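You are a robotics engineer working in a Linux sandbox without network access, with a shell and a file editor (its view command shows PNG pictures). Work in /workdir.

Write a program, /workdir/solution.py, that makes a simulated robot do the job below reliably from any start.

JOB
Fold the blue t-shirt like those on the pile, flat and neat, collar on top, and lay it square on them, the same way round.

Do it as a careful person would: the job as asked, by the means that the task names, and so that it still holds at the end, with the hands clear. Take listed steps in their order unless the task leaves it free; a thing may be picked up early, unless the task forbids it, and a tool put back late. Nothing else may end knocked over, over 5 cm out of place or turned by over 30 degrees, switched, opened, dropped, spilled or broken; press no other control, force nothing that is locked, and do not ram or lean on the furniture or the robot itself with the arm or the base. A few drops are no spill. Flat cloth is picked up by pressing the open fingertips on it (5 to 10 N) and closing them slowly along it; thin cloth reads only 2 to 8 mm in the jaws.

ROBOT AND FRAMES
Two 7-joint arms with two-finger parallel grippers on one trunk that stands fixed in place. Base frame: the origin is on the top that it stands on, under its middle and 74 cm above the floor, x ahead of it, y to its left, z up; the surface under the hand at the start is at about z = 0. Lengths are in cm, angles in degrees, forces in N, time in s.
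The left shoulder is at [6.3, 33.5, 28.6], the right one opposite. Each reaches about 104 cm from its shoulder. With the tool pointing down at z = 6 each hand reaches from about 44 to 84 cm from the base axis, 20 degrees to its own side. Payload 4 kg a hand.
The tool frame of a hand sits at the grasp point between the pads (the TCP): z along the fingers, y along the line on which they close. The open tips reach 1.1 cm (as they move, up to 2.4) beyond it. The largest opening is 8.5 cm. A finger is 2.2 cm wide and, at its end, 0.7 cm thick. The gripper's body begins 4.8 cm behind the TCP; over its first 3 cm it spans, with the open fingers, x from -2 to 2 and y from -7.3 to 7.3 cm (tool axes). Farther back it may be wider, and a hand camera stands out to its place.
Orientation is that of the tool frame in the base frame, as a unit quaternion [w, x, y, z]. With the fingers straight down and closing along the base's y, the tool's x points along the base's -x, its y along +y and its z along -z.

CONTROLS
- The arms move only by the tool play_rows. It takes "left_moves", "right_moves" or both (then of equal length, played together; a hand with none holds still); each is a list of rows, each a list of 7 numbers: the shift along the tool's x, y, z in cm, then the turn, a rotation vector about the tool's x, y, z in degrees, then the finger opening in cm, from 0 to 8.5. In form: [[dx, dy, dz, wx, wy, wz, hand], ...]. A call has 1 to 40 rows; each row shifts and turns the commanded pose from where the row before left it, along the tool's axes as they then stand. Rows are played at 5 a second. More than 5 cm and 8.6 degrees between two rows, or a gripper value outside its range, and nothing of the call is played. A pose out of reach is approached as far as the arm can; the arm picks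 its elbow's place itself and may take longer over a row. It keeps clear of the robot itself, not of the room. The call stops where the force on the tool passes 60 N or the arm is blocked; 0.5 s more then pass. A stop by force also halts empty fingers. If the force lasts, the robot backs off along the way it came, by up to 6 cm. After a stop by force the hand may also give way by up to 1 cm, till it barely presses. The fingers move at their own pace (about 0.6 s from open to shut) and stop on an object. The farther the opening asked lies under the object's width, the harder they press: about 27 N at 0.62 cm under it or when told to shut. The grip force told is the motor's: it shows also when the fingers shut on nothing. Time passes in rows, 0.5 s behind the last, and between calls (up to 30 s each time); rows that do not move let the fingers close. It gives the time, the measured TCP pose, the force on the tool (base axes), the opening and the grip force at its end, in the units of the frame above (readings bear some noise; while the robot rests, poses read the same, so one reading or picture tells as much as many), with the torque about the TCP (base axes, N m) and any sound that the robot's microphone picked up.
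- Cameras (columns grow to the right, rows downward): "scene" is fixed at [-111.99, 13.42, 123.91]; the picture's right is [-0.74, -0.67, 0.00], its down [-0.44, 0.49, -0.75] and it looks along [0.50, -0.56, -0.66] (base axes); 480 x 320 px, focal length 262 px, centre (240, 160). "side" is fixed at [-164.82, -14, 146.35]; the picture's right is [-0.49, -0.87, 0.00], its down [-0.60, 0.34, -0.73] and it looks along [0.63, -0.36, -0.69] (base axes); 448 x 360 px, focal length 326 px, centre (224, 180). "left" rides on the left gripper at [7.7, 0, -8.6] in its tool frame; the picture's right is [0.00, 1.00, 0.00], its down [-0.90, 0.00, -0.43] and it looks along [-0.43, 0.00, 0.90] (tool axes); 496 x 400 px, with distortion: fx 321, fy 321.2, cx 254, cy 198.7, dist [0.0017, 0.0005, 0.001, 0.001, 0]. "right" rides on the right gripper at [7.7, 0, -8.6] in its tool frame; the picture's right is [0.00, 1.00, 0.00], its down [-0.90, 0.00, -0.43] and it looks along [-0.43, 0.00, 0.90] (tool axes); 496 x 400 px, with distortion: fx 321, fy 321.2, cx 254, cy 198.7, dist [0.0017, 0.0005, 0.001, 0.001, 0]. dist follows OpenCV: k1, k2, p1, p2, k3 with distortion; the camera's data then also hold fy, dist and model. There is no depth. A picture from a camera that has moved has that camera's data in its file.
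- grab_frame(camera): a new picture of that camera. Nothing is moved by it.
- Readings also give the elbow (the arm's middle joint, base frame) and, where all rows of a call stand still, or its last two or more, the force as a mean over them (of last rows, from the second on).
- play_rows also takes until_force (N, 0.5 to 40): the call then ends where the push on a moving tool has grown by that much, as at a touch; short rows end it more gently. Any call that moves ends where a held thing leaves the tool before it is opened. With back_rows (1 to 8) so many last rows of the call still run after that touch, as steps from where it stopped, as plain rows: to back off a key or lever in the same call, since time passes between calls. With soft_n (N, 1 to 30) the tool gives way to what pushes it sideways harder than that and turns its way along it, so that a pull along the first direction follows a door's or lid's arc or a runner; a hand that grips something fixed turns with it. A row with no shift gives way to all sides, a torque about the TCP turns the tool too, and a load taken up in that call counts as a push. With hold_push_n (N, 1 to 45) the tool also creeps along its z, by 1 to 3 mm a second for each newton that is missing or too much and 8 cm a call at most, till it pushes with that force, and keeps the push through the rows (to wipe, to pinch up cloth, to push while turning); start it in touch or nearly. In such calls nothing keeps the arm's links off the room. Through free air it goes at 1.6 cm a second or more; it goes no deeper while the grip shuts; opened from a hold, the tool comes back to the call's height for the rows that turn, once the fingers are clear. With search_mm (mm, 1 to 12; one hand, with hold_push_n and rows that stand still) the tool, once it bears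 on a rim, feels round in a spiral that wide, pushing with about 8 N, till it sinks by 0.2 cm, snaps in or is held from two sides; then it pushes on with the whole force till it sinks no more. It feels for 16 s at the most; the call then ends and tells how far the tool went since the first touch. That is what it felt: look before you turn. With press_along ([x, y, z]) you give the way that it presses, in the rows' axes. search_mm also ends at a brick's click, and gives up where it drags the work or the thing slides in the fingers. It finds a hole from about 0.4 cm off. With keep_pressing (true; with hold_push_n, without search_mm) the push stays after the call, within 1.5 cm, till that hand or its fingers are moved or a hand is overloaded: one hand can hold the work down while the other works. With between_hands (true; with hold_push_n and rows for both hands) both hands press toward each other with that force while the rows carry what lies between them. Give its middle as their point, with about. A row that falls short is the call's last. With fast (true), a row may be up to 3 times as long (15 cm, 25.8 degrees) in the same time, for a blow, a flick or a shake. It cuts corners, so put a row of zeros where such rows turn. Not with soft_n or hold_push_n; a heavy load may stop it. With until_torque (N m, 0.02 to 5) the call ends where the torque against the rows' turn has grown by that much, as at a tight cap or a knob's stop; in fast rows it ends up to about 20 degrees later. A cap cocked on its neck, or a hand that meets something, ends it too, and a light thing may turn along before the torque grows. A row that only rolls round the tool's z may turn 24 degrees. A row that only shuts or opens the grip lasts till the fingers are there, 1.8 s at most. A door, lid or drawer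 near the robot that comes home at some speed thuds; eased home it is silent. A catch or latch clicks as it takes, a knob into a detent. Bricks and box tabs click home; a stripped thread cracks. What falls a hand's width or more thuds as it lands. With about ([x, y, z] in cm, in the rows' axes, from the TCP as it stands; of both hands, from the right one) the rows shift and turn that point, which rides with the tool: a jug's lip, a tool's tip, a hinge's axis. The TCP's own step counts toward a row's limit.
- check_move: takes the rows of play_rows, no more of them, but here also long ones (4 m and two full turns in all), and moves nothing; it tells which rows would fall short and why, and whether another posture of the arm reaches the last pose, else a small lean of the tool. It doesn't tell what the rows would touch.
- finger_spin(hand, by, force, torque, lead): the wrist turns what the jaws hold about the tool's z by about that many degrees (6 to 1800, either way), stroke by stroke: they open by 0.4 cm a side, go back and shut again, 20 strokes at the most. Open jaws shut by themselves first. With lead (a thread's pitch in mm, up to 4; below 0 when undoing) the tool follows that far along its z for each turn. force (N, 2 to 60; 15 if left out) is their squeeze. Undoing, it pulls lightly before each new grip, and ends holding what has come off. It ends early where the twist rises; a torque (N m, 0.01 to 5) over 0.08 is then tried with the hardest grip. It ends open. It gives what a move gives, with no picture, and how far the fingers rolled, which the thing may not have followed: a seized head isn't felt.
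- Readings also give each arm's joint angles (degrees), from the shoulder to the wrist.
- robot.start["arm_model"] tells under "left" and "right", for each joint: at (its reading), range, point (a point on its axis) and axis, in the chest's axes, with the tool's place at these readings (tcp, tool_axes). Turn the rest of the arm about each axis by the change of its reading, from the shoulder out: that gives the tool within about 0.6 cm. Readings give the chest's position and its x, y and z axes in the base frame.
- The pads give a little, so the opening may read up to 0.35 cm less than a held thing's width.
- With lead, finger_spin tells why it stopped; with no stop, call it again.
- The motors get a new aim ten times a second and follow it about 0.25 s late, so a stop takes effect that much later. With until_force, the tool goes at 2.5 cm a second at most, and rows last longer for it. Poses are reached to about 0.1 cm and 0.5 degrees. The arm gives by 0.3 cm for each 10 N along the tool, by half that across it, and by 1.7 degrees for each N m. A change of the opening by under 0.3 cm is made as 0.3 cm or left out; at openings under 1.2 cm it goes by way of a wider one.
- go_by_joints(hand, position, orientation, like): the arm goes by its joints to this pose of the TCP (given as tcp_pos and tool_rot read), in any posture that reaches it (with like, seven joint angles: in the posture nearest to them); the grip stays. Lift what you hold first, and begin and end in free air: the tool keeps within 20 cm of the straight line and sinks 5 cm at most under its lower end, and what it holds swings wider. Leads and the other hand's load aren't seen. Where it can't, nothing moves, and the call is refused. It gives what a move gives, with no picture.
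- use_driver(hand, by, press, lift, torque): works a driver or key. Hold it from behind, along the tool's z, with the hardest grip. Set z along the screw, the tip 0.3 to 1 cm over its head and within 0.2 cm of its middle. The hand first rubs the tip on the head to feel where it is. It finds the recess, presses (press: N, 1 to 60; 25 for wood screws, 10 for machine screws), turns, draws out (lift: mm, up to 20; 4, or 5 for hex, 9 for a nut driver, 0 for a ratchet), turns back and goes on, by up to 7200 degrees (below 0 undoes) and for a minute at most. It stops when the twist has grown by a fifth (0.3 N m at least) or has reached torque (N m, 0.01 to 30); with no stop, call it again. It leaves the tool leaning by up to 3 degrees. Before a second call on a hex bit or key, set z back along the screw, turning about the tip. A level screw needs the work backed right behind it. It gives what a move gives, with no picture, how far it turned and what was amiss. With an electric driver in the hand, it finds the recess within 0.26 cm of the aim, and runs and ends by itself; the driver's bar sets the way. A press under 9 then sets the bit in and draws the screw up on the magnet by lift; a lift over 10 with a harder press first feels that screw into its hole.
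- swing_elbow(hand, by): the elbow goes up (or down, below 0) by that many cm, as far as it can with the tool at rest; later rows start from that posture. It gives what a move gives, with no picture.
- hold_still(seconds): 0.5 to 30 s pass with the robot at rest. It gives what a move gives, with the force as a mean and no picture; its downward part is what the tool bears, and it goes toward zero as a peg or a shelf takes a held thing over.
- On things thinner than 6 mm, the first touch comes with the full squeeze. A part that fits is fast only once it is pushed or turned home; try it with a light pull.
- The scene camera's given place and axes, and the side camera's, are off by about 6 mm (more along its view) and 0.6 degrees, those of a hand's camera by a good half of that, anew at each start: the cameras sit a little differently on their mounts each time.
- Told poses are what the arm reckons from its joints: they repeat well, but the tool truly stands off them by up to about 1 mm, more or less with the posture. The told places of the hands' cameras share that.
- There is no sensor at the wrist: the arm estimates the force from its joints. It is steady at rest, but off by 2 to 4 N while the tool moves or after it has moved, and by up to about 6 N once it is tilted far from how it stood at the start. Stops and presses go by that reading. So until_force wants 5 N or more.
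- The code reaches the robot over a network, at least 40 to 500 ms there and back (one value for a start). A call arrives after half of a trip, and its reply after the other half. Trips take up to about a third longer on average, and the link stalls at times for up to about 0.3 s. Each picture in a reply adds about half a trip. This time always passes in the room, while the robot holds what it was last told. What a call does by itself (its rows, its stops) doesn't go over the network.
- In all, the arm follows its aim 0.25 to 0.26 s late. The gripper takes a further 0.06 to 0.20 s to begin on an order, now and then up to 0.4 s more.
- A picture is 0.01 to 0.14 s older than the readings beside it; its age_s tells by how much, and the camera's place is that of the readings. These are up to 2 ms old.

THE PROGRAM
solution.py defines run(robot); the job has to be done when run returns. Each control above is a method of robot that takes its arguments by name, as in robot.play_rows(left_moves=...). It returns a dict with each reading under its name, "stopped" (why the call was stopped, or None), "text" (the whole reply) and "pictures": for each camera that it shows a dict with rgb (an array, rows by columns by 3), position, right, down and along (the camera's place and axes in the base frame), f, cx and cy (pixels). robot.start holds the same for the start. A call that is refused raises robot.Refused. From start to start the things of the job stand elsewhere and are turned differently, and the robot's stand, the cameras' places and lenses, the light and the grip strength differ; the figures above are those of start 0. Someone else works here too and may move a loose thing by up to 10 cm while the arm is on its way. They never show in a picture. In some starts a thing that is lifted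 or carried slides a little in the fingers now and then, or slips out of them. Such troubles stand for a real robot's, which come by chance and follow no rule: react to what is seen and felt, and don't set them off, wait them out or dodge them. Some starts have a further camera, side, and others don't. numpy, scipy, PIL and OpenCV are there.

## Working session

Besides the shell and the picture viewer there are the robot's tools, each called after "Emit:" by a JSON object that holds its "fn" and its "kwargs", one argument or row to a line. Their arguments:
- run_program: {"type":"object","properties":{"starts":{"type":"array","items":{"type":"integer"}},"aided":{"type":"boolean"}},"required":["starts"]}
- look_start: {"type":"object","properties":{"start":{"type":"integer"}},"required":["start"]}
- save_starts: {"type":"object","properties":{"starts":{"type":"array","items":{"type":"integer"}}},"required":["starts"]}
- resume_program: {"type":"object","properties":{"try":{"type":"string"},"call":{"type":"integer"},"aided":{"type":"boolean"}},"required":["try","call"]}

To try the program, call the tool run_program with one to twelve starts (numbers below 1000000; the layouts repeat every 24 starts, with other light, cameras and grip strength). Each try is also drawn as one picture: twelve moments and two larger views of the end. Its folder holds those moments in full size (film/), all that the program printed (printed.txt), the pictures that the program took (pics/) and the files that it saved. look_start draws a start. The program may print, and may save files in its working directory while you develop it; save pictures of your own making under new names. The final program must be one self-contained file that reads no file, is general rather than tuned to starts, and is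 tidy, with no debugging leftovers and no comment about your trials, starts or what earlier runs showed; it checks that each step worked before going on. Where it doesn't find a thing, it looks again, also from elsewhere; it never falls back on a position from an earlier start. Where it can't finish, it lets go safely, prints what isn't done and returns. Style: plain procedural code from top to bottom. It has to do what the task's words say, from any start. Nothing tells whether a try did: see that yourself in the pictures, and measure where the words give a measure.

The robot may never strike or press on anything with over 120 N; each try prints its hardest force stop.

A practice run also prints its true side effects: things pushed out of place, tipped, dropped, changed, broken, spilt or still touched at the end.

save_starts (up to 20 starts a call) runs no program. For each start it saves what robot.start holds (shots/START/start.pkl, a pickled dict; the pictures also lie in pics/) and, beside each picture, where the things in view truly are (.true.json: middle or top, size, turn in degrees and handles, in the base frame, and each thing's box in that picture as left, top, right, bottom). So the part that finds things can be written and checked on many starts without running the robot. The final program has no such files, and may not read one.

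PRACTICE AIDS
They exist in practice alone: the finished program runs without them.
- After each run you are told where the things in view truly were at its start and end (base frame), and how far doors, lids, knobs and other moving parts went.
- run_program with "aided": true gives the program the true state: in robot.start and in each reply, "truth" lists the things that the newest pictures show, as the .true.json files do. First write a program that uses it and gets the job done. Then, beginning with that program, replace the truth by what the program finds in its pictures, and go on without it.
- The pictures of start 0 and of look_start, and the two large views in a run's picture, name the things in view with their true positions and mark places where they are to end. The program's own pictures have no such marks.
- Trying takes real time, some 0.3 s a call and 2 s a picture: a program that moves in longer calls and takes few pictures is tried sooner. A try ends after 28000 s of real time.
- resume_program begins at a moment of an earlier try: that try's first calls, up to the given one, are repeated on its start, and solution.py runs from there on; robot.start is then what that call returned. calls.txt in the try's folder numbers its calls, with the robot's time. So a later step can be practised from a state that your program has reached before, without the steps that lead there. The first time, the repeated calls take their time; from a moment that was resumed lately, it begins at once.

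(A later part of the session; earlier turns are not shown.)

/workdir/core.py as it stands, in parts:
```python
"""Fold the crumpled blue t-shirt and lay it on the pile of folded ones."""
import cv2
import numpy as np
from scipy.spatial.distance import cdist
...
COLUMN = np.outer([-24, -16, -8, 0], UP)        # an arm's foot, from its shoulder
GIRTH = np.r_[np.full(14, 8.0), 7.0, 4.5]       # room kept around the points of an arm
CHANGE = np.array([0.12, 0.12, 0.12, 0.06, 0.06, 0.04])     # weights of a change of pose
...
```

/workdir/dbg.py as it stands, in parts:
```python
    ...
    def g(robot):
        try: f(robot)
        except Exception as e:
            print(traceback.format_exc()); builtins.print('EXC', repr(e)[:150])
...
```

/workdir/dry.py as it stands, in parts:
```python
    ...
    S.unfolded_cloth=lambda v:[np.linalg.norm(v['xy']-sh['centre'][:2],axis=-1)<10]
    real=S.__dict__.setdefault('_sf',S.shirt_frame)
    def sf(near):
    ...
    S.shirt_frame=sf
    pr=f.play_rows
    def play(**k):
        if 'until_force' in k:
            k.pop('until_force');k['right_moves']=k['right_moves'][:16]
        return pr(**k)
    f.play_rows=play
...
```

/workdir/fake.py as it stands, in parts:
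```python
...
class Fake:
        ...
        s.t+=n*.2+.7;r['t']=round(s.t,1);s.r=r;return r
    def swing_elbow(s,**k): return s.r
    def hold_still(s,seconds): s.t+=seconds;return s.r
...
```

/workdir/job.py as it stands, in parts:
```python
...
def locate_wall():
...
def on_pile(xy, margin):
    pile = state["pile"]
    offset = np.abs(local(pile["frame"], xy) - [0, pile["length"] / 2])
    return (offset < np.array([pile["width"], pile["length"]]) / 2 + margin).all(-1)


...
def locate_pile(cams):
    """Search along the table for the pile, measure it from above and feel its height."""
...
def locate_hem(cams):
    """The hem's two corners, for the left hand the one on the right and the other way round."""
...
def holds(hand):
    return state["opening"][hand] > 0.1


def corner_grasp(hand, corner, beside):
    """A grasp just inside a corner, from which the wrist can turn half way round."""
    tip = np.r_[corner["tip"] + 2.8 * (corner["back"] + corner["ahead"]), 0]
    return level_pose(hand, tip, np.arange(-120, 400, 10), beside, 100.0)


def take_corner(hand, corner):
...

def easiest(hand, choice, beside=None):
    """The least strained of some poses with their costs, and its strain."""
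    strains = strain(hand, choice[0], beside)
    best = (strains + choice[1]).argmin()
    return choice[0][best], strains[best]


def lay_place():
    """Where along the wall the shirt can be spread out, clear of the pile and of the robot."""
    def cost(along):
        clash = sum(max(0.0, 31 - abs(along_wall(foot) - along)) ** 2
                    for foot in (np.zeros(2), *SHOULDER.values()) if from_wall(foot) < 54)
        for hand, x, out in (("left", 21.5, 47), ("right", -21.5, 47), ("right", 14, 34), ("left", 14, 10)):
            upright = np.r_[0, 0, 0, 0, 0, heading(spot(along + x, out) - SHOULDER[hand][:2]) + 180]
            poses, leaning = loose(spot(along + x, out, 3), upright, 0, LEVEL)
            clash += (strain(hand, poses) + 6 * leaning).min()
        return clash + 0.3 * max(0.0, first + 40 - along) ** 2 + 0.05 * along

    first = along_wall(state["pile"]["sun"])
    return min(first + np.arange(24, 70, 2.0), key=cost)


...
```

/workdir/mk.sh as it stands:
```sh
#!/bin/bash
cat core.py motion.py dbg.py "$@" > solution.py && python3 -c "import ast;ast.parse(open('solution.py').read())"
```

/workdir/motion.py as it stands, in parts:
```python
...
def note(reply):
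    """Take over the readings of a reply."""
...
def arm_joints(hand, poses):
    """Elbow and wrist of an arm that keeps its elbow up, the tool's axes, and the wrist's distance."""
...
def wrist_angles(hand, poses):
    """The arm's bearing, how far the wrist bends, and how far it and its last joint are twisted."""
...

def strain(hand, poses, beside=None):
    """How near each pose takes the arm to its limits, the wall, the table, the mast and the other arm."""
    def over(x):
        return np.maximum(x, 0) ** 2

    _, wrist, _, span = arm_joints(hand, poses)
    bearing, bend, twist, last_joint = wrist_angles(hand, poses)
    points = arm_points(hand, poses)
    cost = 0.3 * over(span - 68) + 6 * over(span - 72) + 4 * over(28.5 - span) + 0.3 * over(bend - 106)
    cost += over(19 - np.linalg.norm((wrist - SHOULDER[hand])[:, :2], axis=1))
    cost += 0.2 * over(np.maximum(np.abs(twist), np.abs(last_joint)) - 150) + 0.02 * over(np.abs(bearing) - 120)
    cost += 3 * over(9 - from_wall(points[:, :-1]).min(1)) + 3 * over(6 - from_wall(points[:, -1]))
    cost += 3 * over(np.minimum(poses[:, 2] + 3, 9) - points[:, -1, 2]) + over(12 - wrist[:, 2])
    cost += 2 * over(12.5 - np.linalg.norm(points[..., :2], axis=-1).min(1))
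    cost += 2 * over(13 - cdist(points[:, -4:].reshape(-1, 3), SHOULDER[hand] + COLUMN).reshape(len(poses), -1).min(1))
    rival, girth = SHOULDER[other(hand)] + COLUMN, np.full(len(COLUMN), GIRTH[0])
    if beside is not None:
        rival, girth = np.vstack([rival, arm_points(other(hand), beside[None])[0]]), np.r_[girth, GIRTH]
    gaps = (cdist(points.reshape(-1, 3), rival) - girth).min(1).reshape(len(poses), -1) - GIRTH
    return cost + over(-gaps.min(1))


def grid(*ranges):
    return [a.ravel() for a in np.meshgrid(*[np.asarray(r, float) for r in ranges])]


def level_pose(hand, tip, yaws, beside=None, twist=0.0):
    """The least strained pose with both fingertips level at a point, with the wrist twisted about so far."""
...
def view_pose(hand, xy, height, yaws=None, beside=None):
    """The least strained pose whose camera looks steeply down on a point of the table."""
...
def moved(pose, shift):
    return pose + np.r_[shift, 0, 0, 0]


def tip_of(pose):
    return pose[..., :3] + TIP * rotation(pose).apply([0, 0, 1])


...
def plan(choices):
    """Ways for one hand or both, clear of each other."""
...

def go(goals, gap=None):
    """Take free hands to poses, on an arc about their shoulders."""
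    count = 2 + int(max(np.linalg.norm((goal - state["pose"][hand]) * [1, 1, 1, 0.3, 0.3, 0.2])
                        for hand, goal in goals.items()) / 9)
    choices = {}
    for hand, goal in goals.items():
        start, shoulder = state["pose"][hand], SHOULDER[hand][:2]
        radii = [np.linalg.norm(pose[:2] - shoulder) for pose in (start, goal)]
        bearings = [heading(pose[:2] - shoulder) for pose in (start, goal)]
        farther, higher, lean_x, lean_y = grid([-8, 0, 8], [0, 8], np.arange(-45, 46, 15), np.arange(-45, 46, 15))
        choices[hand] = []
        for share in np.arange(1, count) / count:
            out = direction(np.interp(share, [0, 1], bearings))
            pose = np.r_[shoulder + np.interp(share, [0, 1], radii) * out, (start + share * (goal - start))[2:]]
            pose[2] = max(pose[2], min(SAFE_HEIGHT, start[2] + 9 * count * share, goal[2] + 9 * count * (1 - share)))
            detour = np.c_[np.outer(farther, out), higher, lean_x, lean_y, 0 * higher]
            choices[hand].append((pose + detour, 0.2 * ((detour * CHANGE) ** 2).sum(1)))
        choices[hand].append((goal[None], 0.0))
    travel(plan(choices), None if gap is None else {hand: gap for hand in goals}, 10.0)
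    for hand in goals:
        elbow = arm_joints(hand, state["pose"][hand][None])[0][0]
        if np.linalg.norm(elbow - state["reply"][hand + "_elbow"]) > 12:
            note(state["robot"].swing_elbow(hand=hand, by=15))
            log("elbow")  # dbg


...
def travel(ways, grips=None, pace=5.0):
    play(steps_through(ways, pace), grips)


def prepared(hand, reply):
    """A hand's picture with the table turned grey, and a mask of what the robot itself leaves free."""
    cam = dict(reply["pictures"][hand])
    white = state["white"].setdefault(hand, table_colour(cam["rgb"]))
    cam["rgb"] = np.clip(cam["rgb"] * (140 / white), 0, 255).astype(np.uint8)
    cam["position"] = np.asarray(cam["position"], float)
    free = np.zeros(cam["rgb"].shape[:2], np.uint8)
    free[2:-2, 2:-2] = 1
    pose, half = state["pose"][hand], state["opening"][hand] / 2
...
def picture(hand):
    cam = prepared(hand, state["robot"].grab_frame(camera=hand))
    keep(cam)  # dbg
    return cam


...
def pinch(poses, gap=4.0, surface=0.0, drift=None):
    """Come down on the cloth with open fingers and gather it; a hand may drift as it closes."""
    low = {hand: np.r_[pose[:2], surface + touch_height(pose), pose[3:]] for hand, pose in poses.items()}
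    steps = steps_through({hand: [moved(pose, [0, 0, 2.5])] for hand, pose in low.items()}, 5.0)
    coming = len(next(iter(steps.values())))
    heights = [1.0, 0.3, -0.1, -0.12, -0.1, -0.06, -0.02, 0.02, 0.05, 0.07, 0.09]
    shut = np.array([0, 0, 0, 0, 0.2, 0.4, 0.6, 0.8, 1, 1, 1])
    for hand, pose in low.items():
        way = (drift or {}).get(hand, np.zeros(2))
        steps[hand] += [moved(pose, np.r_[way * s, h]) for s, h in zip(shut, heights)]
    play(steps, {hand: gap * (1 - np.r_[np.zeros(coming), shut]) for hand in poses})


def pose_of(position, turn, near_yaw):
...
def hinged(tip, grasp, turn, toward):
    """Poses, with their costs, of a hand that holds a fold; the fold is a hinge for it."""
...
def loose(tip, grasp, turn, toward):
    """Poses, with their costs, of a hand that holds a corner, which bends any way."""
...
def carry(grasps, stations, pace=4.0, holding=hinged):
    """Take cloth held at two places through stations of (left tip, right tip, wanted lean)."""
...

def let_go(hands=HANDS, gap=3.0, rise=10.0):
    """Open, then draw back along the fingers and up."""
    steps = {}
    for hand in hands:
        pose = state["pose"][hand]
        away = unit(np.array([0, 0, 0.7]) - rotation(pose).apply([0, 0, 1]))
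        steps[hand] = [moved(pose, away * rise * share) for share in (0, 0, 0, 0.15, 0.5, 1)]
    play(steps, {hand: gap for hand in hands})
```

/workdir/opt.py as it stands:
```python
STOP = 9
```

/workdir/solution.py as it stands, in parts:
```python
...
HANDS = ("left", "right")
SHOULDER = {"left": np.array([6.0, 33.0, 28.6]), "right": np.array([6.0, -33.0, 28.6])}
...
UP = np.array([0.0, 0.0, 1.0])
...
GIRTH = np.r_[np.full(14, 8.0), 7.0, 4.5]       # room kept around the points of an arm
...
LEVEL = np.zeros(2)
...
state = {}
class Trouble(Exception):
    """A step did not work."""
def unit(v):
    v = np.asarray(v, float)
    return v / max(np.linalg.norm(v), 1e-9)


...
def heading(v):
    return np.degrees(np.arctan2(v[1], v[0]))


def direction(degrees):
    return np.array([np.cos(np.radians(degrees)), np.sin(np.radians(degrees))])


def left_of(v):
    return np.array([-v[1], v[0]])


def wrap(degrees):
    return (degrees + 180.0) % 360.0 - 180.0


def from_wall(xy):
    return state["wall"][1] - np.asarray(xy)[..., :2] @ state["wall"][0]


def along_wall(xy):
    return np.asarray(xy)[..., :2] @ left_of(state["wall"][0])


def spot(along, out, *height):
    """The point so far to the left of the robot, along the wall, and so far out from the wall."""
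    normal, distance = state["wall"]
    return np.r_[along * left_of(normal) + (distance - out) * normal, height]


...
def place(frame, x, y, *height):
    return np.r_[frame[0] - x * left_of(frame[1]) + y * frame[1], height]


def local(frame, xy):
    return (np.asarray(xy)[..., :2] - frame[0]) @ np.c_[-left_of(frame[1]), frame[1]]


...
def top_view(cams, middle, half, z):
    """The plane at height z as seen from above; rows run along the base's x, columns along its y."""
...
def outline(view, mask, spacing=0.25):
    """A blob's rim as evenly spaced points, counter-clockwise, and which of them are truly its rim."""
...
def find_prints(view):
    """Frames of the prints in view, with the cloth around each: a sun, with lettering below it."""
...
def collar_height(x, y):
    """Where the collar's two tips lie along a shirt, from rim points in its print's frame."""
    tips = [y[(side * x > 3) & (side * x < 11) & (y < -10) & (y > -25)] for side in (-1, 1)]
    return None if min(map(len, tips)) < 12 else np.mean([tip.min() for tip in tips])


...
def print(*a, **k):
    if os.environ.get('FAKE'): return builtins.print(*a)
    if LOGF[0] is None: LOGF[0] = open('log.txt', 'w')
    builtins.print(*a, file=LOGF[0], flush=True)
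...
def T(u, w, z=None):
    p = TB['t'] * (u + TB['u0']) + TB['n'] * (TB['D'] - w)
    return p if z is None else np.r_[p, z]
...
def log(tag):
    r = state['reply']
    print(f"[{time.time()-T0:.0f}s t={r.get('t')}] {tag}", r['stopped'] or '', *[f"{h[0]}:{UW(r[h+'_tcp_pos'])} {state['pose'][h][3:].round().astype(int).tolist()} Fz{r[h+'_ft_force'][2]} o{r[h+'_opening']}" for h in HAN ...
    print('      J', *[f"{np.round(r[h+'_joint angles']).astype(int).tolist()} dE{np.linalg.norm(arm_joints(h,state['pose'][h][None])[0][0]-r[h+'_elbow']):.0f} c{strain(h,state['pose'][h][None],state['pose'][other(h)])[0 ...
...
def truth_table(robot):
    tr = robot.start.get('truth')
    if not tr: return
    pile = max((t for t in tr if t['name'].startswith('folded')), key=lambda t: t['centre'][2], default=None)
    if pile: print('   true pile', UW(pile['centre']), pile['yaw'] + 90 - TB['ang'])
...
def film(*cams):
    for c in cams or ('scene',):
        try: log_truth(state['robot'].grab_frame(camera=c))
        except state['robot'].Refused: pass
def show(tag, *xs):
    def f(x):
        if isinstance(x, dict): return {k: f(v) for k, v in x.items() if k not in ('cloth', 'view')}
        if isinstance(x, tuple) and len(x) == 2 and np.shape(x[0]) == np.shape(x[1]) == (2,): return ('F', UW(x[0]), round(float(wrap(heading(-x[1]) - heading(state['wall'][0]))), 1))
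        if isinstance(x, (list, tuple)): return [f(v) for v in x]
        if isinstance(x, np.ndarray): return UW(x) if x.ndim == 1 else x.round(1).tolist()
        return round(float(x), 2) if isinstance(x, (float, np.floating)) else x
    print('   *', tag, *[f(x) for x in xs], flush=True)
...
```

```bash
cd /workdir && cp job.py job_020.py && cp motion.py motion_020.py && cat > var.py <<'E'
# var.py "defaults" 29:"half=2" 30:"..."  -> opt.py, solution.py
import sys,pickle,os,numpy as np
D=eval('dict(%s)'%sys.argv[1]);T={}
for a in sys.argv[2:]:
    s,v=a.split(':',1);p=pickle.load(open(f'shots/{s}/start.pkl','rb'))['pictures']['scene']['position']
    T[tuple(np.round(p,1).tolist())]=eval('dict(%s)'%v)
open('opt.py','w').write(f'''
class V: pass
def pick_variant(robot):
    d = dict({D!r}); d.update({T!r}.get(tuple(np.round(robot.start['pictures']['scene']['position'], 1).tolist()), {{}}))
    for k, v in d.items(): setattr(V, k, v)
    print('variant', d, os.getcwd())
''')
os.system('./mk.sh opt.py job.py')
E
python3 - <<'E'
s=open('motion.py').read()
s=s.replace('''def strain(hand, poses, beside=None):''','''def strain(hand, poses, beside=None, room=0.0):''')
s=s.replace('''np.r_[girth, GIRTH]
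''','''np.r_[girth, GIRTH + room]
''')
s=s.replace('''        elbow = arm_joints(hand, state["pose"][hand][None])[0][0]
        if np.linalg.norm(elbow - state["reply"][hand + "_elbow"]) > 12:
            note(state["robot"].swing_elbow(hand=hand, by=15))
            log("elbow")  # dbg
''','''        raise_elbow(hand)
''')
s=s.replace('''def go(goals, gap=None):''','''def raise_elbow(hand):
    """Undo a drift of the upper arm about its own axis, where the hand has room for it."""
    reply, pose = state["reply"], state["pose"][hand]
    angles = list(reply[hand + "_joint angles"])
    if abs(angles[2]) > 75 and pose[2] > 13 and from_wall(pose) > 18:
        bearing = wrist_angles(hand, pose[None])[0][0]
        angles[:3] = float(bearing if hand == "right" else -bearing), abs(angles[1]), 0.0
        try:
            note(state["robot"].go_by_joints(hand=hand, position=reply[hand + "_tcp_pos"],
                                             orientation=reply[hand + "_tool_rot"], like=angles))
        except state["robot"].Refused:
            note(state["robot"].swing_elbow(hand=hand, by=15))
            log("refused")  # dbg
        log("elbow")  # dbg


def go(goals, gap=None):''')
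s=s.replace('''    heights = [1.0, 0.3, -0.1, -0.12, -0.1, -0.06, -0.02, 0.02, 0.05, 0.07, 0.09]
    shut = np.array([0, 0, 0, 0, 0.2, 0.4, 0.6, 0.8, 1, 1, 1])
''','''    heights = [1.0, 0.3, -0.1, -0.12, -0.1, -0.06, -0.02, 0.02, 0.09]
    shut = np.array([0, 0, 0, 0, 0.2, 0.4, 0.6, 0.8, 1])
''')
s=s.replace('''    play(steps, {hand: gap * (1 - np.r_[np.zeros(coming), shut]) for hand in poses})
''','''    play(steps, {hand: gap * (1 - np.r_[np.zeros(coming), shut]) for hand in poses})
    wait(0.5)
''')
s=s.replace('''def prepared(hand, reply):''','''def wait(seconds):
    note(state["robot"].hold_still(seconds=seconds))
    log("wait")  # dbg


def prepared(hand, reply):''')
s=s.replace('''def let_go(''','''def tips():
    return [tip_of(state["pose"][hand]) for hand in HANDS]


def stretch(most):
    """Draw the hands apart till the cloth between them is taut, and tell how far apart they then are."""
    line = unit(np.subtract(*tips()))
    play({hand: [moved(state["pose"][hand], side * shift * line) for shift in np.arange(0.25, most / 2, 0.25)]
          for hand, side in zip(HANDS, (1, -1))}, until_force=V.taut)
    show("stretch", np.linalg.norm(np.subtract(*tips())), [np.dot(state["reply"][h + "_ft_force"], line) for h in HANDS])  # dbg
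    return np.linalg.norm(np.subtract(*tips()))


def let_go(''')
open('motion.py','w').write(s)

s=open('job.py').read()
a=s.index('def lay_place'); 
s=s[:a]
s=s.replace('''    return state["opening"][hand] > 0.1
''','''    return 0.1 < state["opening"][hand] < 1.8
''')
s=s.replace('''def easiest(hand, choice, beside=None):
    """The least strained of some poses with their costs, and its strain."""
    strains = strain(hand, choice[0], beside)''','''def easiest(hand, choice, beside=None, room=0.0):
    """The least strained of some poses with their costs, and its strain."""
    strains = strain(hand, choice[0], beside, room)''')
s+='''def fold_grasp(hand, xy, line, beside=None):
    """A grasp that closes across a line on the cloth."""
    return level_pose(hand, np.r_[xy, 0], heading(line) + np.arange(-360, 541, 180), beside)


def lay_place():
    """Where along the wall the shirt can be spread out, clear of the pile and of the robot."""
    def cost(along):
        clash = sum(max(0.0, 31 - abs(along_wall(foot) - along)) ** 2
                    for foot in (np.zeros(2), *SHOULDER.values()) if from_wall(foot) < 54)
        for hand, x in (("left", 21.5), ("right", -21.5)):
            upright = np.r_[0, 0, 0, 0, 0, heading(spot(along + x, 47) - SHOULDER[hand][:2]) + 180]
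            poses, leaning = loose(spot(along + x, 47, 3), upright, 0, LEVEL)
            clash += (strain(hand, poses) + 6 * leaning).min()
        for hand, x, out in (("left", -14, 16), ("right", -14, 38), ("right", 14, 38)):
            grasp = fold_grasp(hand, spot(along + x, out), state["wall"][0])
            clash += strain(hand, grasp[None])[0] + 0.003 * grasp[3:5] @ grasp[3:5]
        return clash + 0.3 * max(0.0, first + 42 - along) ** 2 + 0.05 * along

    first = along_wall(state["pile"]["sun"])
    return min(first + np.arange(24, 70, 2.0), key=cost)


def spread_out(hem):
    """Take the hem's corners crosswise, turn the shirt round, hang it out and lay it on its back."""
    pile = state["pile"]
    go({"right": view_pose("right", pile["sun"] - 8 * left_of(state["wall"][0]), 54.0)})
    grasps = {"left": take_corner("left", hem["left"])}
    pivot = hem["right"]["tip"]
    arm = grasps["left"][:2] - pivot
    wanted = moved(corner_grasp("right", hem["right"], None), [0, 0, 10])
    waits = []
    for turn in range(15, 91, 15):
        tip = np.r_[pivot + 0.85 * np.linalg.norm(arm) * direction(heading(arm) + turn), 11 + turn / 10]
        waits.append(loose(tip, grasps["left"], turn, LEVEL))
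        if easiest("left", waits[-1], wanted, 10.0)[1] < 2:
            break
    show("wait", turn)  # dbg
    waits[-1] = (waits[-1][0], waits[-1][1] + strain("left", waits[-1][0], wanted, 10.0))
    travel(plan({"left": [(moved(state["pose"]["left"], [0, 0, 4])[None], 0.0)] + waits}))
    grasps["right"] = take_corner("right", hem["right"])

    centre = lay_place()
    show("centre", spot(centre, 0))  # dbg
    left, right = tips()
    bearing = heading(state["wall"][0]) + wrap(heading(left - right) - heading(state["wall"][0]))
    stations = [(left + 4 * UP, right + 10 * UP, LEVEL)]
    for share in np.arange(1, 7) / 6:
        middle = spot(centre, 22) + (1 - share) ** 2 * ((left + right)[:2] / 2 - spot(centre, 22))
        half = (15 + 4 * share) * direction(bearing + share * (heading(left_of(state["wall"][0])) - bearing))
        height = 14 + 44 * share
        stations.append((np.r_[middle + half, height], np.r_[middle - half, height], LEVEL))

    def level(out, height):
        return spot(centre + span / 2, out, height), spot(centre - span / 2, out, height), LEVEL

    span = 38.0
    carry(grasps, stations + [level(14, 76)], 5.0, loose)
    span = stretch(9.0) - 0.5
    film()  # dbg
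    carry(grasps, [level(*point) for point in ((6, 72), (5, 66), (45, 25), (46, 17), (46, 4))], 4.0, loose)
    let_go()
    return centre


def survey(near, z=0.6):
    """Look down on the shirt with the right hand: its print's frame, and its rim with what is truly rim."""
    for along, out in ((0, 0), (-8, 5), (8, 5)):
        aside = np.r_[spot(max(along_wall(near), along_wall(state["pile"]["sun"]) + 20) + 30, 22, 38), 0, 0, 0]
        aside[5] = heading(aside[:2] - SHOULDER["left"][:2]) + 180
        yaws = heading(state["wall"][0]) + np.array([-180, 0, 180, 360])
        go({"left": aside, "right": view_pose("right", near + spot(along, out) - spot(0, 0), 56.0, yaws, aside)}, 8.5)
        view = top_view([picture("right")], near, 45, z)
        prints = sorted(find_prints(view), key=lambda found: np.linalg.norm(found[0][0] - near))
        if prints and np.linalg.norm(prints[0][0][0] - near) < 20:
            return prints[0][0], *outline(view, prints[0][1])
    raise Trouble("the shirt's print was not found")


def shirt_frame(near):
    """The frame at the collar of the shirt on the table, and its rim in that frame."""
    frame, rim, real = survey(near)
    rim = rim[real & ~on_pile(rim, 2.5)]
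    collar = collar_height(*local(frame, rim).T)
    show("shirt", frame, collar)  # dbg
    if collar is None:
        raise Trouble("the shirt's collar was not found")
    state["sun"] = max(-collar, state.get("sun", 0.0))
    frame = (place(frame, 0, -state["sun"]), frame[1])
    return frame, local(frame, rim)


def side_edge(rim, side, top, bottom):
    x = side * rim[(side * rim[:, 0] > 9) & (rim[:, 1] > top) & (rim[:, 1] < bottom), 0]
    return np.median(x) if len(x) > 4 else None


def end_edge(rim):
    return np.median(rim[(np.abs(rim[:, 0]) < 11) & (rim[:, 1] > 25), 1])


def take_fold(left, right):
    """Pinch a ridge along the line through two points of the cloth."""
    grasps = {}
    for hand, xy in zip(HANDS, (left, right)):
        grasps[hand] = fold_grasp(hand, xy, left - right, grasps.get("left"))
    go({hand: moved(grasps[hand], [0, 0, 9]) for hand in HANDS}, 4.0)
    pinch(grasps)
    return grasps


def fold_hem_under(frame, rim):
    line = state["pile"]["length"] + 1.7
    left, right = (min(side_edge(rim, side, line - 7, line) or 23.0, 24.0) - 2.7 for side in (1, -1))
    show("sides", left, right)  # dbg
    middle, span = (left - right) / 2, left + right

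    def level(y, height, lean=0):
        return (place(frame, middle + span / 2, y, height), place(frame, middle - span / 2, y, height),
                -lean * frame[1])

    grasps = take_fold(place(frame, left, line), place(frame, -right, line))
    carry(grasps, [level(line - 1.5, 4), level(line - 12.5, 17), level(10, 31), level(6, 40)])
    span = stretch(9.0) - 0.5
    film()  # dbg
    back = 5.0 - from_wall(frame[0])
    carry(grasps, [level(back, 38.5), level(back + 3, 34), level(back + line / 2 + 2, line / 2),
                   level(back + line - 1, 5, 20), level(back + line + 2.5, 1, 30)], 3.5)
    let_go()
    return place(frame, 0, back + 20)


def lay_by_shoulders(frame, rim):
    line = state["pile"]["length"] + 1.7
    drop = np.mean([np.median(rim[(np.abs(rim[:, 0] - x) < 1) & (rim[:, 1] < 14), 1]) for x in (15.5, -15.5)]) + 2.7
    span = 31.0

    def level(y, height, lean=0):
        return place(frame, span / 2, y, height), place(frame, -span / 2, y, height), lean * frame[1]

    grasps = take_fold(place(frame, 15.5, drop), place(frame, -15.5, drop))
    carry(grasps, [level(drop + 1.5, 4), level(20, 20), level(16, 50), level(10, 64)], 5.0)
    span = stretch(9.0) - 0.5
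    film()  # dbg
    back = 7.0 - from_wall(frame[0])
    carry(grasps, [level(back + 3, 62), level(back + 6, 57), level(back + line + 1, line - drop - 1.5),
                   level(back + drop + 4, 5, 30), level(back + drop - 0.5, 1, 40)], 4.0)
    let_go()
    return place(frame, 0, back + 20)


def fold_side_under(frame, rim, side):
    half = state["pile"]["width"] / 2
    ends = (half + 0.6, 10.5), (half + 1.4, end_edge(rim) - 4)
    show("length", end_edge(rim))  # dbg

    def level(inward, height, lean=0):
        return (*[place(frame, side * (x - inward), y + 0.02 * (y - 20), height) for x, y in ends],
                lean * side * left_of(frame[1]))

    grasps = take_fold(*[place(frame, side * x, y) for x, y in ends])
    carry(grasps, [level(2, 4), level(9, 14), level(V.lift - 3, V.lift)])
    film()  # dbg
    carry(grasps, [level(V.lift - 6, V.lift - 3), level(8, 10), level(2.5, 4, 20), level(0.3, 1.3, 30)], 3.0)
    let_go()


def lay_on_pile(frame, rim):
    pile, top = state["pile"], state["top"]
    length = end_edge(rim)
    left, right = (side_edge(rim, side, 12, length - 4) for side in (1, -1))
    show("package", length, left, right, [side_edge(rim, s, a, b) for a, b in ((8, 14), (length - 9, length - 3)) for s in (1, -1)])  # dbg
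    frame = (place(frame, (left - right) / 2, 0), frame[1])
    row, half = length - 2.6, (left + right) / 2 - 3.8
    goal = (pile["length"] + length) / 2 - 2.6
    turn = wrap(heading(pile["frame"][1]) - heading(frame[1]))

    def here(y, height):
        return place(frame, half, y, height), place(frame, -half, y, height), LEVEL

    def there(y, height, lean=0):
        return (place(pile["frame"], half + 0.3, y, height), place(pile["frame"], -half - 0.3, y, height),
                -lean * pile["frame"][1])

    grasps = {hand: fold_grasp(hand, xy[:2], left_of(frame[1])) for hand, xy in zip(HANDS, here(row, 0))}
    options = []
    for short in np.arange(V.short, 24, 2.0):
        ends = there(goal - short, top + 1.5)
        beside = easiest("right", hinged(ends[1], grasps["right"], turn, LEVEL))[0]
        for lean in range(0, 56, 11):
            grasp = np.r_[0, 0, 0, lean * left_of(-frame[1]) * -1, grasps["left"][5]]
            grasp[:3] = here(row, 0)[0] - tip_of(grasp)
            poses, costs = hinged(ends[0], grasp, turn, LEVEL)
            options.append(((strain("left", poses, beside) + costs).min() + strain("left", grasp[None])[0]
                            + 0.001 * lean ** 2 + 0.5 * short, short, grasp))
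    _, short, grasps["left"] = min(options, key=lambda option: option[0])
    show("short", short, _, grasps["left"][3:].round().tolist())  # dbg
    go({hand: moved(grasps[hand], [0, 0, 9]) for hand in HANDS}, 4.0)
    pinch(grasps)
    end = goal - short
    if V.hang:
        carry(grasps, [here(row - 1.5, 4), here(row - 14, 19), here(8, 33), here(8, row + 8), there(end - row - 1, top + row + 4)])
        wait(1.0)
        film("scene", "side")  # dbg
        start = end - row - 1
    else:
        carry(grasps, [here(row - 1.5, 4), here(row - 8, 14), here(row - 14, 22)])
        start = local(pile["frame"], place(frame, 0, row - 14))[1]
        carry(grasps, [there(start, 22)])
        film("scene", "side")  # dbg
    if V.hang:
        carry(grasps, [there(start, top + row + 1), there(start + 5, top + row - 4), there(end - 4, top + 6, 10), there(end, top + 1.5, 15)], 3.0)
    else:
        carry(grasps, [there(end - 10, top + 10), there(end - 4, top + 6, 10), there(end, top + 1.5, 15)], 3.0)
    let_go()
    return length, (left - right) / 2, short


def slide_home(length, middle, short):
    pile, top = state["pile"], state["top"]
    frame, _, _ = survey(place(pile["frame"], 0, 17 - short / 2), top + 1)
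    frame = (place(frame, middle, -state["sun"]), frame[1])
    start, stop = place(frame, 0, length - 3.2), place(pile["frame"], 0, (pile["length"] + length) / 2 - 3.2)
    show("slide", frame, start, stop)  # dbg
    grasp = fold_grasp("right", start, left_of(frame[1]))
    go({"right": moved(grasp, [0, 0, top + 9])}, 4.0)
    pinch({"right": grasp}, 4.0, top)
    held = state["pose"]["right"]
    travel({"right": [moved(held, [0, 0, 1.5]), moved(held, np.r_[stop - start, 1.5]), moved(held, np.r_[stop - start, 0.5])]}, None, 1.5)
    let_go(["right"])


@guarded  # dbg
def run(robot):
    pick_variant(robot)  # dbg
    state.update(robot=robot, pose={}, opening={}, white={}, grip={hand: 8.5 for hand in HANDS})
    note(robot.start)
    cams = locate_pile(locate_wall())
    truth_table(robot)  # dbg
    hem = locate_hem(cams)
    centre = spread_out(hem)
    frame, rim = shirt_frame(spot(centre, 20))
    near = (fold_hem_under if V.half == 1 else lay_by_shoulders)(frame, rim)
    for side in (1, -1):
        frame, rim = shirt_frame(near - 3 * frame[1])
        fold_side_under(frame, rim, side)
        near = place(frame, 0, 20)
    frame, rim = shirt_frame(near - 3 * frame[1])
    slide_home(*lay_on_pile(frame, rim))
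    show("end", survey(place(state["pile"]["frame"], 0, 15), state["top"] + 1)[0])  # dbg
    film("scene", "side")  # dbg
'''
open('job.py','w').write(s)
s=open('dry.py').read()
a=s.index("    real=S.__dict__");b=s.index("    pr=f.play_rows")
s=s[:a]+'''    real=S.__dict__.setdefault('_sv',S.survey);cnt=[0]
    def sv(near,z=0.6):
        old=S.find_prints;n_=S.state['wall'][0];fr=(near+(0 if z>2 else 3)*-n_,-n_);cnt[0]+=1
        S.find_prints=lambda v:[(fr,None)];o=S.outline
        hw=23 if cnt[0]<4 else 14
        P=[(x,17) for x in np.arange(-hw,hw,.25)]+[(s*hw,y) for s in(1,-1) for y in np.arange(-14,17,.25)]+[(x,-19+max(0,abs(x)-7)*.4) for x in np.arange(-hw,hw,.25)]
        S.outline=lambda *a:(np.array([S.place(fr,*p) for p in P]),np.ones(len(P),bool))
        try: return real(near,z)
        finally: S.find_prints=old;S.outline=o
    S.survey=sv
'''+s[b:]
s=s.replace("k.pop('until_force');k['right_moves']=k['right_moves'][:16]","k.pop('until_force')\n            for h in k: k[h]=k[h][:16 if len(k)==1 else 8 if len(k[h])>0 and S.state['pose']['left'][2]>70 else 1]")
open('dry.py','w').write(s)
E
python3 var.py "half=1,hang=1,taut=6,lift=24,short=4" 30:half=2 && python3 dry.py 29 30 28 39 41 2>&1 | cut -c1-220
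```

```text
===== 29 B
variant {'half': 1, 'hang': 1, 'taut': 6, 'lift': 24, 'short': 4} /workdir
   R [55.1, 63.7, 28.6] pole [82.8, 44.9] L [102.1, 17.5, 28.6]
   * pile {'frame': ('F', [-0.8, 29.2], -2.5), 'sun': [0.1, 48.1], 'width': 27.2, 'length': 35.1} 4.0
   true pile [-0.0, 46.6, 2.9] -2.5
   * corners [[[23.6, 52.3], 0.3], [[59.4, 42.8], 0.3]]
   * corner [23.6, 52.3] [23.6, 52.3]
   * wait 90
   * corner [59.4, 42.8] [59.4, 42.8]
   * centre [48.1, 0.0]
   * stretch 42.0 [0.0, 0.0]
   * shirt ('F', [48.1, 23.0], 0.0) -19.0
   * sides 16.3 16.43
   * stretch 33.22 [0.0, 0.0]
   * shirt ('F', [48.1, 25.0], 0.0) -19.0
   * length 36.0
   * shirt ('F', [48.1, 26.0], 0.0) -19.0
   * length 36.0
   * shirt ('F', [48.1, 27.0], 0.0) -19.0
   * package 36.0 14.0 14.0 [14.0, 14.0, 14.0, 14.0]
   * short 10.0 24.58 [8.0, -8.0, 134.0]
   * slide ('F', [-0.2, 22.2], 0.0) [-0.2, 55.0] [0.6, 61.6]
   * end ('F', [-0.1, 44.2], 0.0)
sim t 138 cpu 10
===== 30 B
variant {'half': 2, 'hang': 1, 'taut': 6, 'lift': 24, 'short': 4} /workdir
   R [51.3, 63.7, 28.6] pole [78.9, 44.6] L [98.0, 17.0, 28.6]
   * pile {'frame': ('F', [0.3, 30.6], 1.0), 'sun': [-0.0, 49.5], 'width': 27.2, 'length': 35.1} 4.0
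   true pile [0.0, 48.0, 2.9] 1.0
   * corners [[[22.3, 41.4], 0.3], [[59.0, 44.8], 0.3]]
   * corner [22.3, 41.4] [22.3, 41.4]
   * wait 90
   * corner [59.0, 44.8] [59.0, 44.8]
   * centre [44.0, 0.0]
   plan left [0, 0, 0, 0, 0, 0, 0, 0, 0, 0, 0, 2, 12] worst [64.8, 15.1, 77.1] [ 60. -15. 156.]
   * stretch 42.0 [0.0, 0.0]
   * shirt ('F', [44.0, 23.0], 0.0) -19.0
   * stretch 31.5 [0.0, 0.0]
   * shirt ('F', [44.0, 27.0], 0.0) -19.0
   * length 36.0
   * shirt ('F', [44.0, 28.0], 0.0) -19.0
   * length 36.0
   * shirt ('F', [44.0, 29.0], 0.0) -19.0
   * package 36.0 14.0 14.0 [14.0, 14.0, 14.0, 14.0]
   * short 8.0 18.87 [8.0, -8.0, 135.0]
   * slide ('F', [0.1, 24.6], 0.0) [0.1, 57.4] [-0.3, 63.0]
   * end ('F', [0.0, 45.6], 0.0)
sim t 136 cpu 10
===== 28 B
variant {'half': 1, 'hang': 1, 'taut': 6, 'lift': 24, 'short': 4} /workdir
   R [56.2, 63.7, 28.6] pole [83.8, 44.6] L [102.9, 17.0, 28.6]
   * pile {'frame': ('F', [0.9, 29.4], 3.0), 'sun': [-0.1, 48.3], 'width': 27.2, 'length': 35.1} 4.0
   true pile [0.0, 46.8, 2.9] 3.0
   * corners [[[19.2, 43.6], 0.3], [[56.1, 43.8], 0.3]]
   * corner [19.2, 43.6] [19.2, 43.6]
   * wait 75
   * corner [56.1, 43.8] [56.1, 43.8]
   * centre [49.9, 0.0]
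   plan left [0, 0, 0, 0, 0, 0, 0, 0, 0, 3, 9] worst [70.5, 15.6, 76.6] [ 75.   0. 259.]
   * stretch 42.0 [0.0, 0.0]
   * shirt ('F', [49.9, 23.0], 0.0) -19.0
   * sides 16.3 16.3
   * stretch 33.1 [0.0, 0.0]
   * shirt ('F', [49.9, 25.0], 0.0) -19.0
   * length 36.0
   * shirt ('F', [49.9, 26.0], 0.0) -19.0
   * length 36.0
   * shirt ('F', [49.9, 27.0], 0.0) -19.0
   * package 36.0 14.0 14.0 [14.0, 14.0, 14.0, 14.0]
   * short 12.0 24.57 [8.0, -8.0, 135.0]
   * slide ('F', [0.3, 21.4], 0.0) [0.3, 54.2] [-0.8, 61.7]
   * end ('F', [0.1, 44.4], 0.0)
sim t 137 cpu 10
===== 39 A
variant {'half': 1, 'hang': 1, 'taut': 6, 'lift': 24, 'short': 4} /workdir
   R [26.0, 58.9, 28.6] pole [59.0, 64.9] L [92.0, 58.9, 28.6]
   * pile {'frame': ('F', [0.6, 24.1], 2.0), 'sun': [-0.0, 43.0], 'width': 27.2, 'length': 35.1} 3.83
   true pile [0.0, 41.5, 2.9] 2.0
   * corners [[[22.2, 43.1], 0.3], [[58.9, 47.3], 0.3]]
   * corner [22.2, 43.1] [22.2, 43.1]
   * wait 60
   * corner [58.9, 47.3] [58.9, 47.3]
   * centre [58.0, 0.0]
   * stretch 42.0 [0.0, 0.0]
   * shirt ('F', [58.0, 23.0], 0.0) -19.0
   * sides 16.3 16.43
   * stretch 33.22 [0.0, 0.0]
   * shirt ('F', [58.0, 25.0], 0.0) -19.0
   * length 36.0
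   * shirt ('F', [58.0, 26.0], 0.0) -19.0
   * length 36.0
   * shirt ('F', [58.0, 27.0], 0.0) -19.0
   * package 36.0 14.0 14.0 [14.0, 14.0, 14.0, 14.0]
   * short 4.0 15.01 [0.0, -0.0, 90.0]
   plan left [0, 0, 0, 0, 0, 20] worst [68.2, 41.4, 11.4] [ 0.  0. 90.]
   plan right [0, 0, 0, 0, 0, 20] worst [47.9, 41.4, 11.3] [ -0.  -2. 270.]
   * slide ('F', [0.1, 20.1], 0.0) [0.1, 52.9] [-0.5, 56.4]
   * end ('F', [0.1, 39.1], 0.0)
sim t 135 cpu 10
===== 41 A
variant {'half': 1, 'hang': 1, 'taut': 6, 'lift': 24, 'short': 4} /workdir
Traceback (most recent call last):
  File "/workdir/solution.py", line 655, in g
    try: f(robot)
         ~^^^^^^^
  File "/workdir/solution.py", line 1089, in run
    cams = locate_pile(locate_wall())
  File "/workdir/solution.py", line 775, in locate_pile
    cams += look({"left": spot(left, 36), "right": spot(right, 44)})
            ~~~~^^^^^^^^^^^^^^^^^^^^^^^^^^^^^^^^^^^^^^^^^^^^^^^^^^^^
  File "/workdir/solution.py", line 739, in look
    go({hand: goals[hand] for hand in targets}, 8.5)
    ~~^^^^^^^^^^^^^^^^^^^^^^^^^^^^^^^^^^^^^^^^^^^^^^
  File "/workdir/solution.py", line 467, in go
    raise_elbow(hand)
    ~~~~~~~~~~~^^^^^^
  File "/workdir/solution.py", line 439, in raise_elbow
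    note(state["robot"].go_by_joints(hand=hand, position=reply[hand + "_tcp_pos"],
         ^^^^^^^^^^^^^^^^^^^^^^^^^^^
AttributeError: 'Fake' object has no attribute 'go_by_joints'

EXC AttributeError("'Fake' object has no attribute 'go_by_joints'")
sim t 2 cpu 0
```

```bash
cd /workdir && python3 - <<'E'
s=open('core.py').read()
s=s.replace("GIRTH = np.r_[np.full(14, 8.0), 7.0, 4.5]       # room kept around the points of an arm","GIRTH = np.array([7, 8, 9, 10, 11, 12, 11, 10, 9, 8, 7, 7, 7, 7, 6.5, 4])   # room around an arm's points")
open('core.py','w').write(s)
s=open('job.py').read()
s=s.replace("wanted, 10.0)","wanted, 3.0)")
s=s.replace('''    grasps = {hand: fold_grasp(hand, xy[:2], left_of(frame[1])) for hand, xy in zip(HANDS, here(row, 0))}
    options = []
    for short in np.arange(V.short, 24, 2.0):
        ends = there(goal - short, top + 1.5)
        beside = easiest("right", hinged(ends[1], grasps["right"], turn, LEVEL))[0]
        for lean in range(0, 56, 11):
            grasp = np.r_[0, 0, 0, lean * left_of(-frame[1]) * -1, grasps["left"][5]]
            grasp[:3] = here(row, 0)[0] - tip_of(grasp)
            poses, costs = hinged(ends[0], grasp, turn, LEVEL)
            options.append(((strain("left", poses, beside) + costs).min() + strain("left", grasp[None])[0]
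                            + 0.001 * lean ** 2 + 0.5 * short, short, grasp))
    _, short, grasps["left"] = min(options, key=lambda option: option[0])
    show("short", short, _, grasps["left"][3:].round().tolist())  # dbg
''','''    def choices(hand, side, short):
        """Grasps of a hand with their costs and the poses in which they end."""
        found = []
        for yaw, lean in zip(*grid(heading(left_of(frame[1])) + np.arange(-360, 541, 180), [0, 15, 30, 42, 54])):
            grasp = np.r_[0, 0, 0, lean * left_of(frame[1]) * (1 if hand == "left" else -1), yaw]
            grasp[:3] = here(row, 0)[side] - tip_of(grasp)
            cost = strain(hand, grasp[None])[0] + 0.001 * lean ** 2
            if cost < 30:
                poses, costs = hinged(there(goal - short, top + 1.5)[side], grasp, turn, LEVEL)
                costs = costs + strain(hand, poses)
                found.append((cost + costs.min(), grasp, poses[costs.argmin()]))
        return sorted(found, key=lambda item: item[0])[:5]

    options = []
    for short in np.arange(V.short, 22, 2.5):
        for (a, first, one), (b, second, two) in product(choices("left", 0, short), choices("right", 1, short)):
            clash = sum(strain("left", p[None], q)[0] - strain("left", p[None])[0] for p, q in ((first, second), (one, two)))
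            options.append((a + b + clash + 0.5 * short, short, {"left": first, "right": second}))
    _, short, grasps = min(options, key=lambda option: option[0])
    show("short", short, _, [g[3:].round().tolist() for g in grasps.values()])  # dbg
''')
s=s.replace('''    return min(first + np.arange(24, 70, 2.0), key=cost)''','''    show("costs", [round(cost(a)) for a in first + np.arange(36, 66, 2.0)])  # dbg
    return min(first + np.arange(24, 70, 2.0), key=cost)''')
open('job.py','w').write(s)
s=open('core.py').read()
s=s.replace("import cv2\n","from itertools import product\n\nimport cv2\n",1)
open('core.py','w').write(s)
s=open('fake.py').read()
s=s.replace("    def swing_elbow","    def go_by_joints(s,hand,like,**k): s.r=dict(s.r);s.r[hand+'_joint angles']=like;return s.r\n    def swing_elbow")
open('fake.py','w').write(s)
E
python3 var.py "half=1,hang=1,taut=6,lift=24,short=4" 30:half=2 && python3 dry.py 29 30 28 39 41 44 2>&1 | grep -E "=====|wait|centre|costs|short|plan|sim|EXC|Error" | cut -c1-220
```

```text
===== 29 B
variant {'half': 1, 'hang': 1, 'taut': 6, 'lift': 24, 'short': 4} /workdir
   * wait 15
   * costs [460, 268, 128, 40, 5, 0, -1, -1, 1, 7, 24, 54, 94, 130, 172]
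   * centre [48.1, 0.0]
   * short 4.0 22.16 [[11.0, -11.0, 134.0], [-0.0, 0.0, 134.0]]
sim t 137 cpu 11
===== 30 B
variant {'half': 2, 'hang': 1, 'taut': 6, 'lift': 24, 'short': 4} /workdir
   * wait 15
   * costs [134, 44, 6, 0, -1, -1, 1, 6, 22, 51, 90, 125, 167, 213, 272]
   * centre [44.0, 0.0]
   plan left [0, 0, 0, 0, 0, 0, 0, 0, 0, 0, 0, 0, 0, 0, 2, 12] worst [64.8, 15.1, 77.1] [ 60. -15. 156.]
   * short 6.5 23.49 [[11.0, -11.0, 135.0], [-11.0, 11.0, 135.0]]
sim t 135 cpu 12
===== 28 B
variant {'half': 1, 'hang': 1, 'taut': 6, 'lift': 24, 'short': 4} /workdir
   * wait 15
   * costs [557, 343, 181, 72, 14, 2, -1, -1, -1, 3, 14, 36, 70, 108, 146]
   * centre [49.9, 0.0]
   plan left [0, 0, 0, 0, 0, 0, 0, 0, 0, 0, 0, 0, 0, 0, 4, 9] worst [70.5, 15.6, 76.6] [ 75.   0. 259.]
   * short 11.5 25.53 [[11.0, -11.0, 135.0], [-0.0, 0.0, 135.0]]
sim t 136 cpu 11
===== 39 A
variant {'half': 1, 'hang': 1, 'taut': 6, 'lift': 24, 'short': 4} /workdir
   * wait 30
   * costs [27, 15, 9, 5, 4, 4, 4, 3, 3, 3, 4, 3, 3, 4, 4]
   * centre [58.0, 0.0]
   * short 4.0 14.44 [[0.0, -0.0, 90.0], [-0.0, 0.0, 90.0]]
   plan left [1, 1, 2, 4, 8, 1, 0, 0, 3, 2, 1] worst [11.8, 33.4, 27.3] [ 25. -26.  75.]
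sim t 134 cpu 11
===== 41 A
variant {'half': 1, 'hang': 1, 'taut': 6, 'lift': 24, 'short': 4} /workdir
   * wait 30
   * costs [24, 15, 8, 5, 4, 4, 4, 3, 3, 4, 4, 3, 3, 4, 4]
   * centre [58.0, 0.0]
   * short 6.5 15.72 [[0.0, -0.0, 90.0], [-0.0, 0.0, 90.0]]
sim t 134 cpu 11
===== 44 A
variant {'half': 1, 'hang': 1, 'taut': 6, 'lift': 24, 'short': 4} /workdir
   * wait 45
   * costs [33, 15, 9, 6, 5, 4, 4, 3, 3, 3, 4, 3, 3, 4, 4]
   * centre [60.0, 0.0]
   * short 6.5 16.17 [[0.0, -0.0, 90.0], [-0.0, 0.0, 90.0]]
sim t 134 cpu 10
```

```bash
cd /workdir && sed -i 's/+ 0.05 \* along$/+ 0.15 * along/; /show("costs"/d' job.py && python3 var.py "half=1,hang=1,taut=6,lift=24,short=4" 29:short=12 30:half=2 42:taut=8 46:short=12,lift=19 35:half=2,short=12 36:hang=0,short=8 28:lift=19 39:taut=8 41:half=2 44:short=12 32:hang=0,short=8 47:lift=27,short=8 && python3 dry.py -v 30 2>&1 | grep -A14 "\* short" | cut -c1-200;  python3 dry.py 32 36 39 2>&1 | grep -E "=====|wait|centre|costs|short|plan|sim|EXC|Error" | cut -c1-220
```

```text
   * short 6.5 23.49 [[11.0, -11.0, 135.0], [-11.0, 11.0, 135.0]]
[10s t=103.8] play  l:[54.8, 43.4, 11.3] [11, -11, 135] Fz0.0 o4.0 r:[33.2, 43.4, 11.3] [-11, 11, 135] Fz0.0 o4.0
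      J [42, 33, 1, 49, 0, 98, 138] dE0 c7 [-34, 21, 10, 81, -4, 78, -135] dE0 c0
[10s t=106.7] play  l:[54.8, 43.4, 2.6] [11, -11, 135] Fz0.0 o0.36 r:[33.2, 43.4, 2.6] [-11, 11, 135] Fz0.0 o0.36
      J [42, 33, 1, 49, 0, 98, 138] dE0 c7 [-34, 21, 10, 81, -4, 78, -135] dE0 c0
[10s t=106.7] wait  l:[54.8, 43.4, 2.6] [11, -11, 135] Fz0.0 o0.36 r:[33.2, 43.4, 2.6] [-11, 11, 135] Fz0.0 o0.36
      J [42, 33, 1, 49, 0, 98, 138] dE0 c7 [-34, 21, 10, 81, -4, 78, -135] dE0 c0
[11s t=113.9] play  l:[12.8, 22.3, 42.7] [25, -49, 163] Fz0.0 o0.36 r:[-9.9, 24.4, 42.8] [41, 35, 127] Fz0.0 o0.36
      J [42, 33, 1, 49, 0, 98, 138] dE0 c0 [-34, 21, 10, 81, -4, 78, -135] dE0 c0
[11s t=113.9] wait  l:[12.8, 22.3, 42.7] [25, -49, 163] Fz0.0 o0.36 r:[-9.9, 24.4, 42.8] [41, 35, 127] Fz0.0 o0.36
      J [42, 33, 1, 49, 0, 98, 138] dE0 c0 [-34, 21, 10, 81, -4, 78, -135] dE0 c0
[12s t=120.0] play  l:[11.7, 55.7, 6.6] [-4, -63, 163] Fz0.0 o0.36 r:[-10.9, 57.6, 7.7] [9, 16, 137] Fz0.0 o0.36
      J [42, 33, 1, 49, 0, 98, 138] dE0 c2 [-34, 21, 10, 81, -4, 78, -135] dE0 c0
[12s t=121.9] play  l:[15.8, 51.1, 14.5] [-4, -63, 163] Fz0.0 o3.0 r:[-11.4, 59.4, 17.5] [9, 16, 137] Fz0.0 o3.0
      J [42, 33, 1, 49, 0, 98, 138] dE0 c0 [-34, 21, 10, 81, -4, 78, -135] dE0 c0
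===== 32 A
variant {'half': 1, 'hang': 0, 'taut': 6, 'lift': 24, 'short': 8} /workdir
   * wait 30
   * centre [46.0, -0.0]
   plan left [0, 0, 0, 0, 0, 0, 76] worst [31.7, 18.2, 11.2] [ 17.   0. 182.]
   plan right [0, 0, 0, 0, 0, 0, 75] worst [31.0, 38.6, 11.3] [-10.  -0. 182.]
    _, short, grasps = min(options, key=lambda option: option[0])
ValueError: min() iterable argument is empty
EXC ValueError('min() iterable argument is empty')
sim t 100 cpu 8
===== 36 B
variant {'half': 1, 'hang': 0, 'taut': 6, 'lift': 24, 'short': 8} /workdir
   * wait 15
   * centre [44.0, 0.0]
   plan left [0, 0, 0, 0, 0, 0, 0, 0, 0, 0, 0, 0, 0, 0, 2, 12] worst [64.8, 15.1, 77.1] [ 60. -15. 253.]
   * short 8.0 15.32 [[11.0, -11.0, 135.0], [-0.0, 0.0, 135.0]]
sim t 133 cpu 10
===== 39 A
variant {'half': 1, 'hang': 1, 'taut': 8, 'lift': 24, 'short': 4} /workdir
   * wait 30
   * centre [46.0, 0.0]
   plan left [0, 0, 0, 0, 0, 0, 75] worst [31.7, 18.2, 11.2] [ 17.   1. 182.]
   plan right [0, 0, 0, 0, 0, 0, 75] worst [31.0, 38.6, 11.3] [-10.  -0. 182.]
    _, short, grasps = min(options, key=lambda option: option[0])
ValueError: min() iterable argument is empty
EXC ValueError('min() iterable argument is empty')
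sim t 100 cpu 8
```

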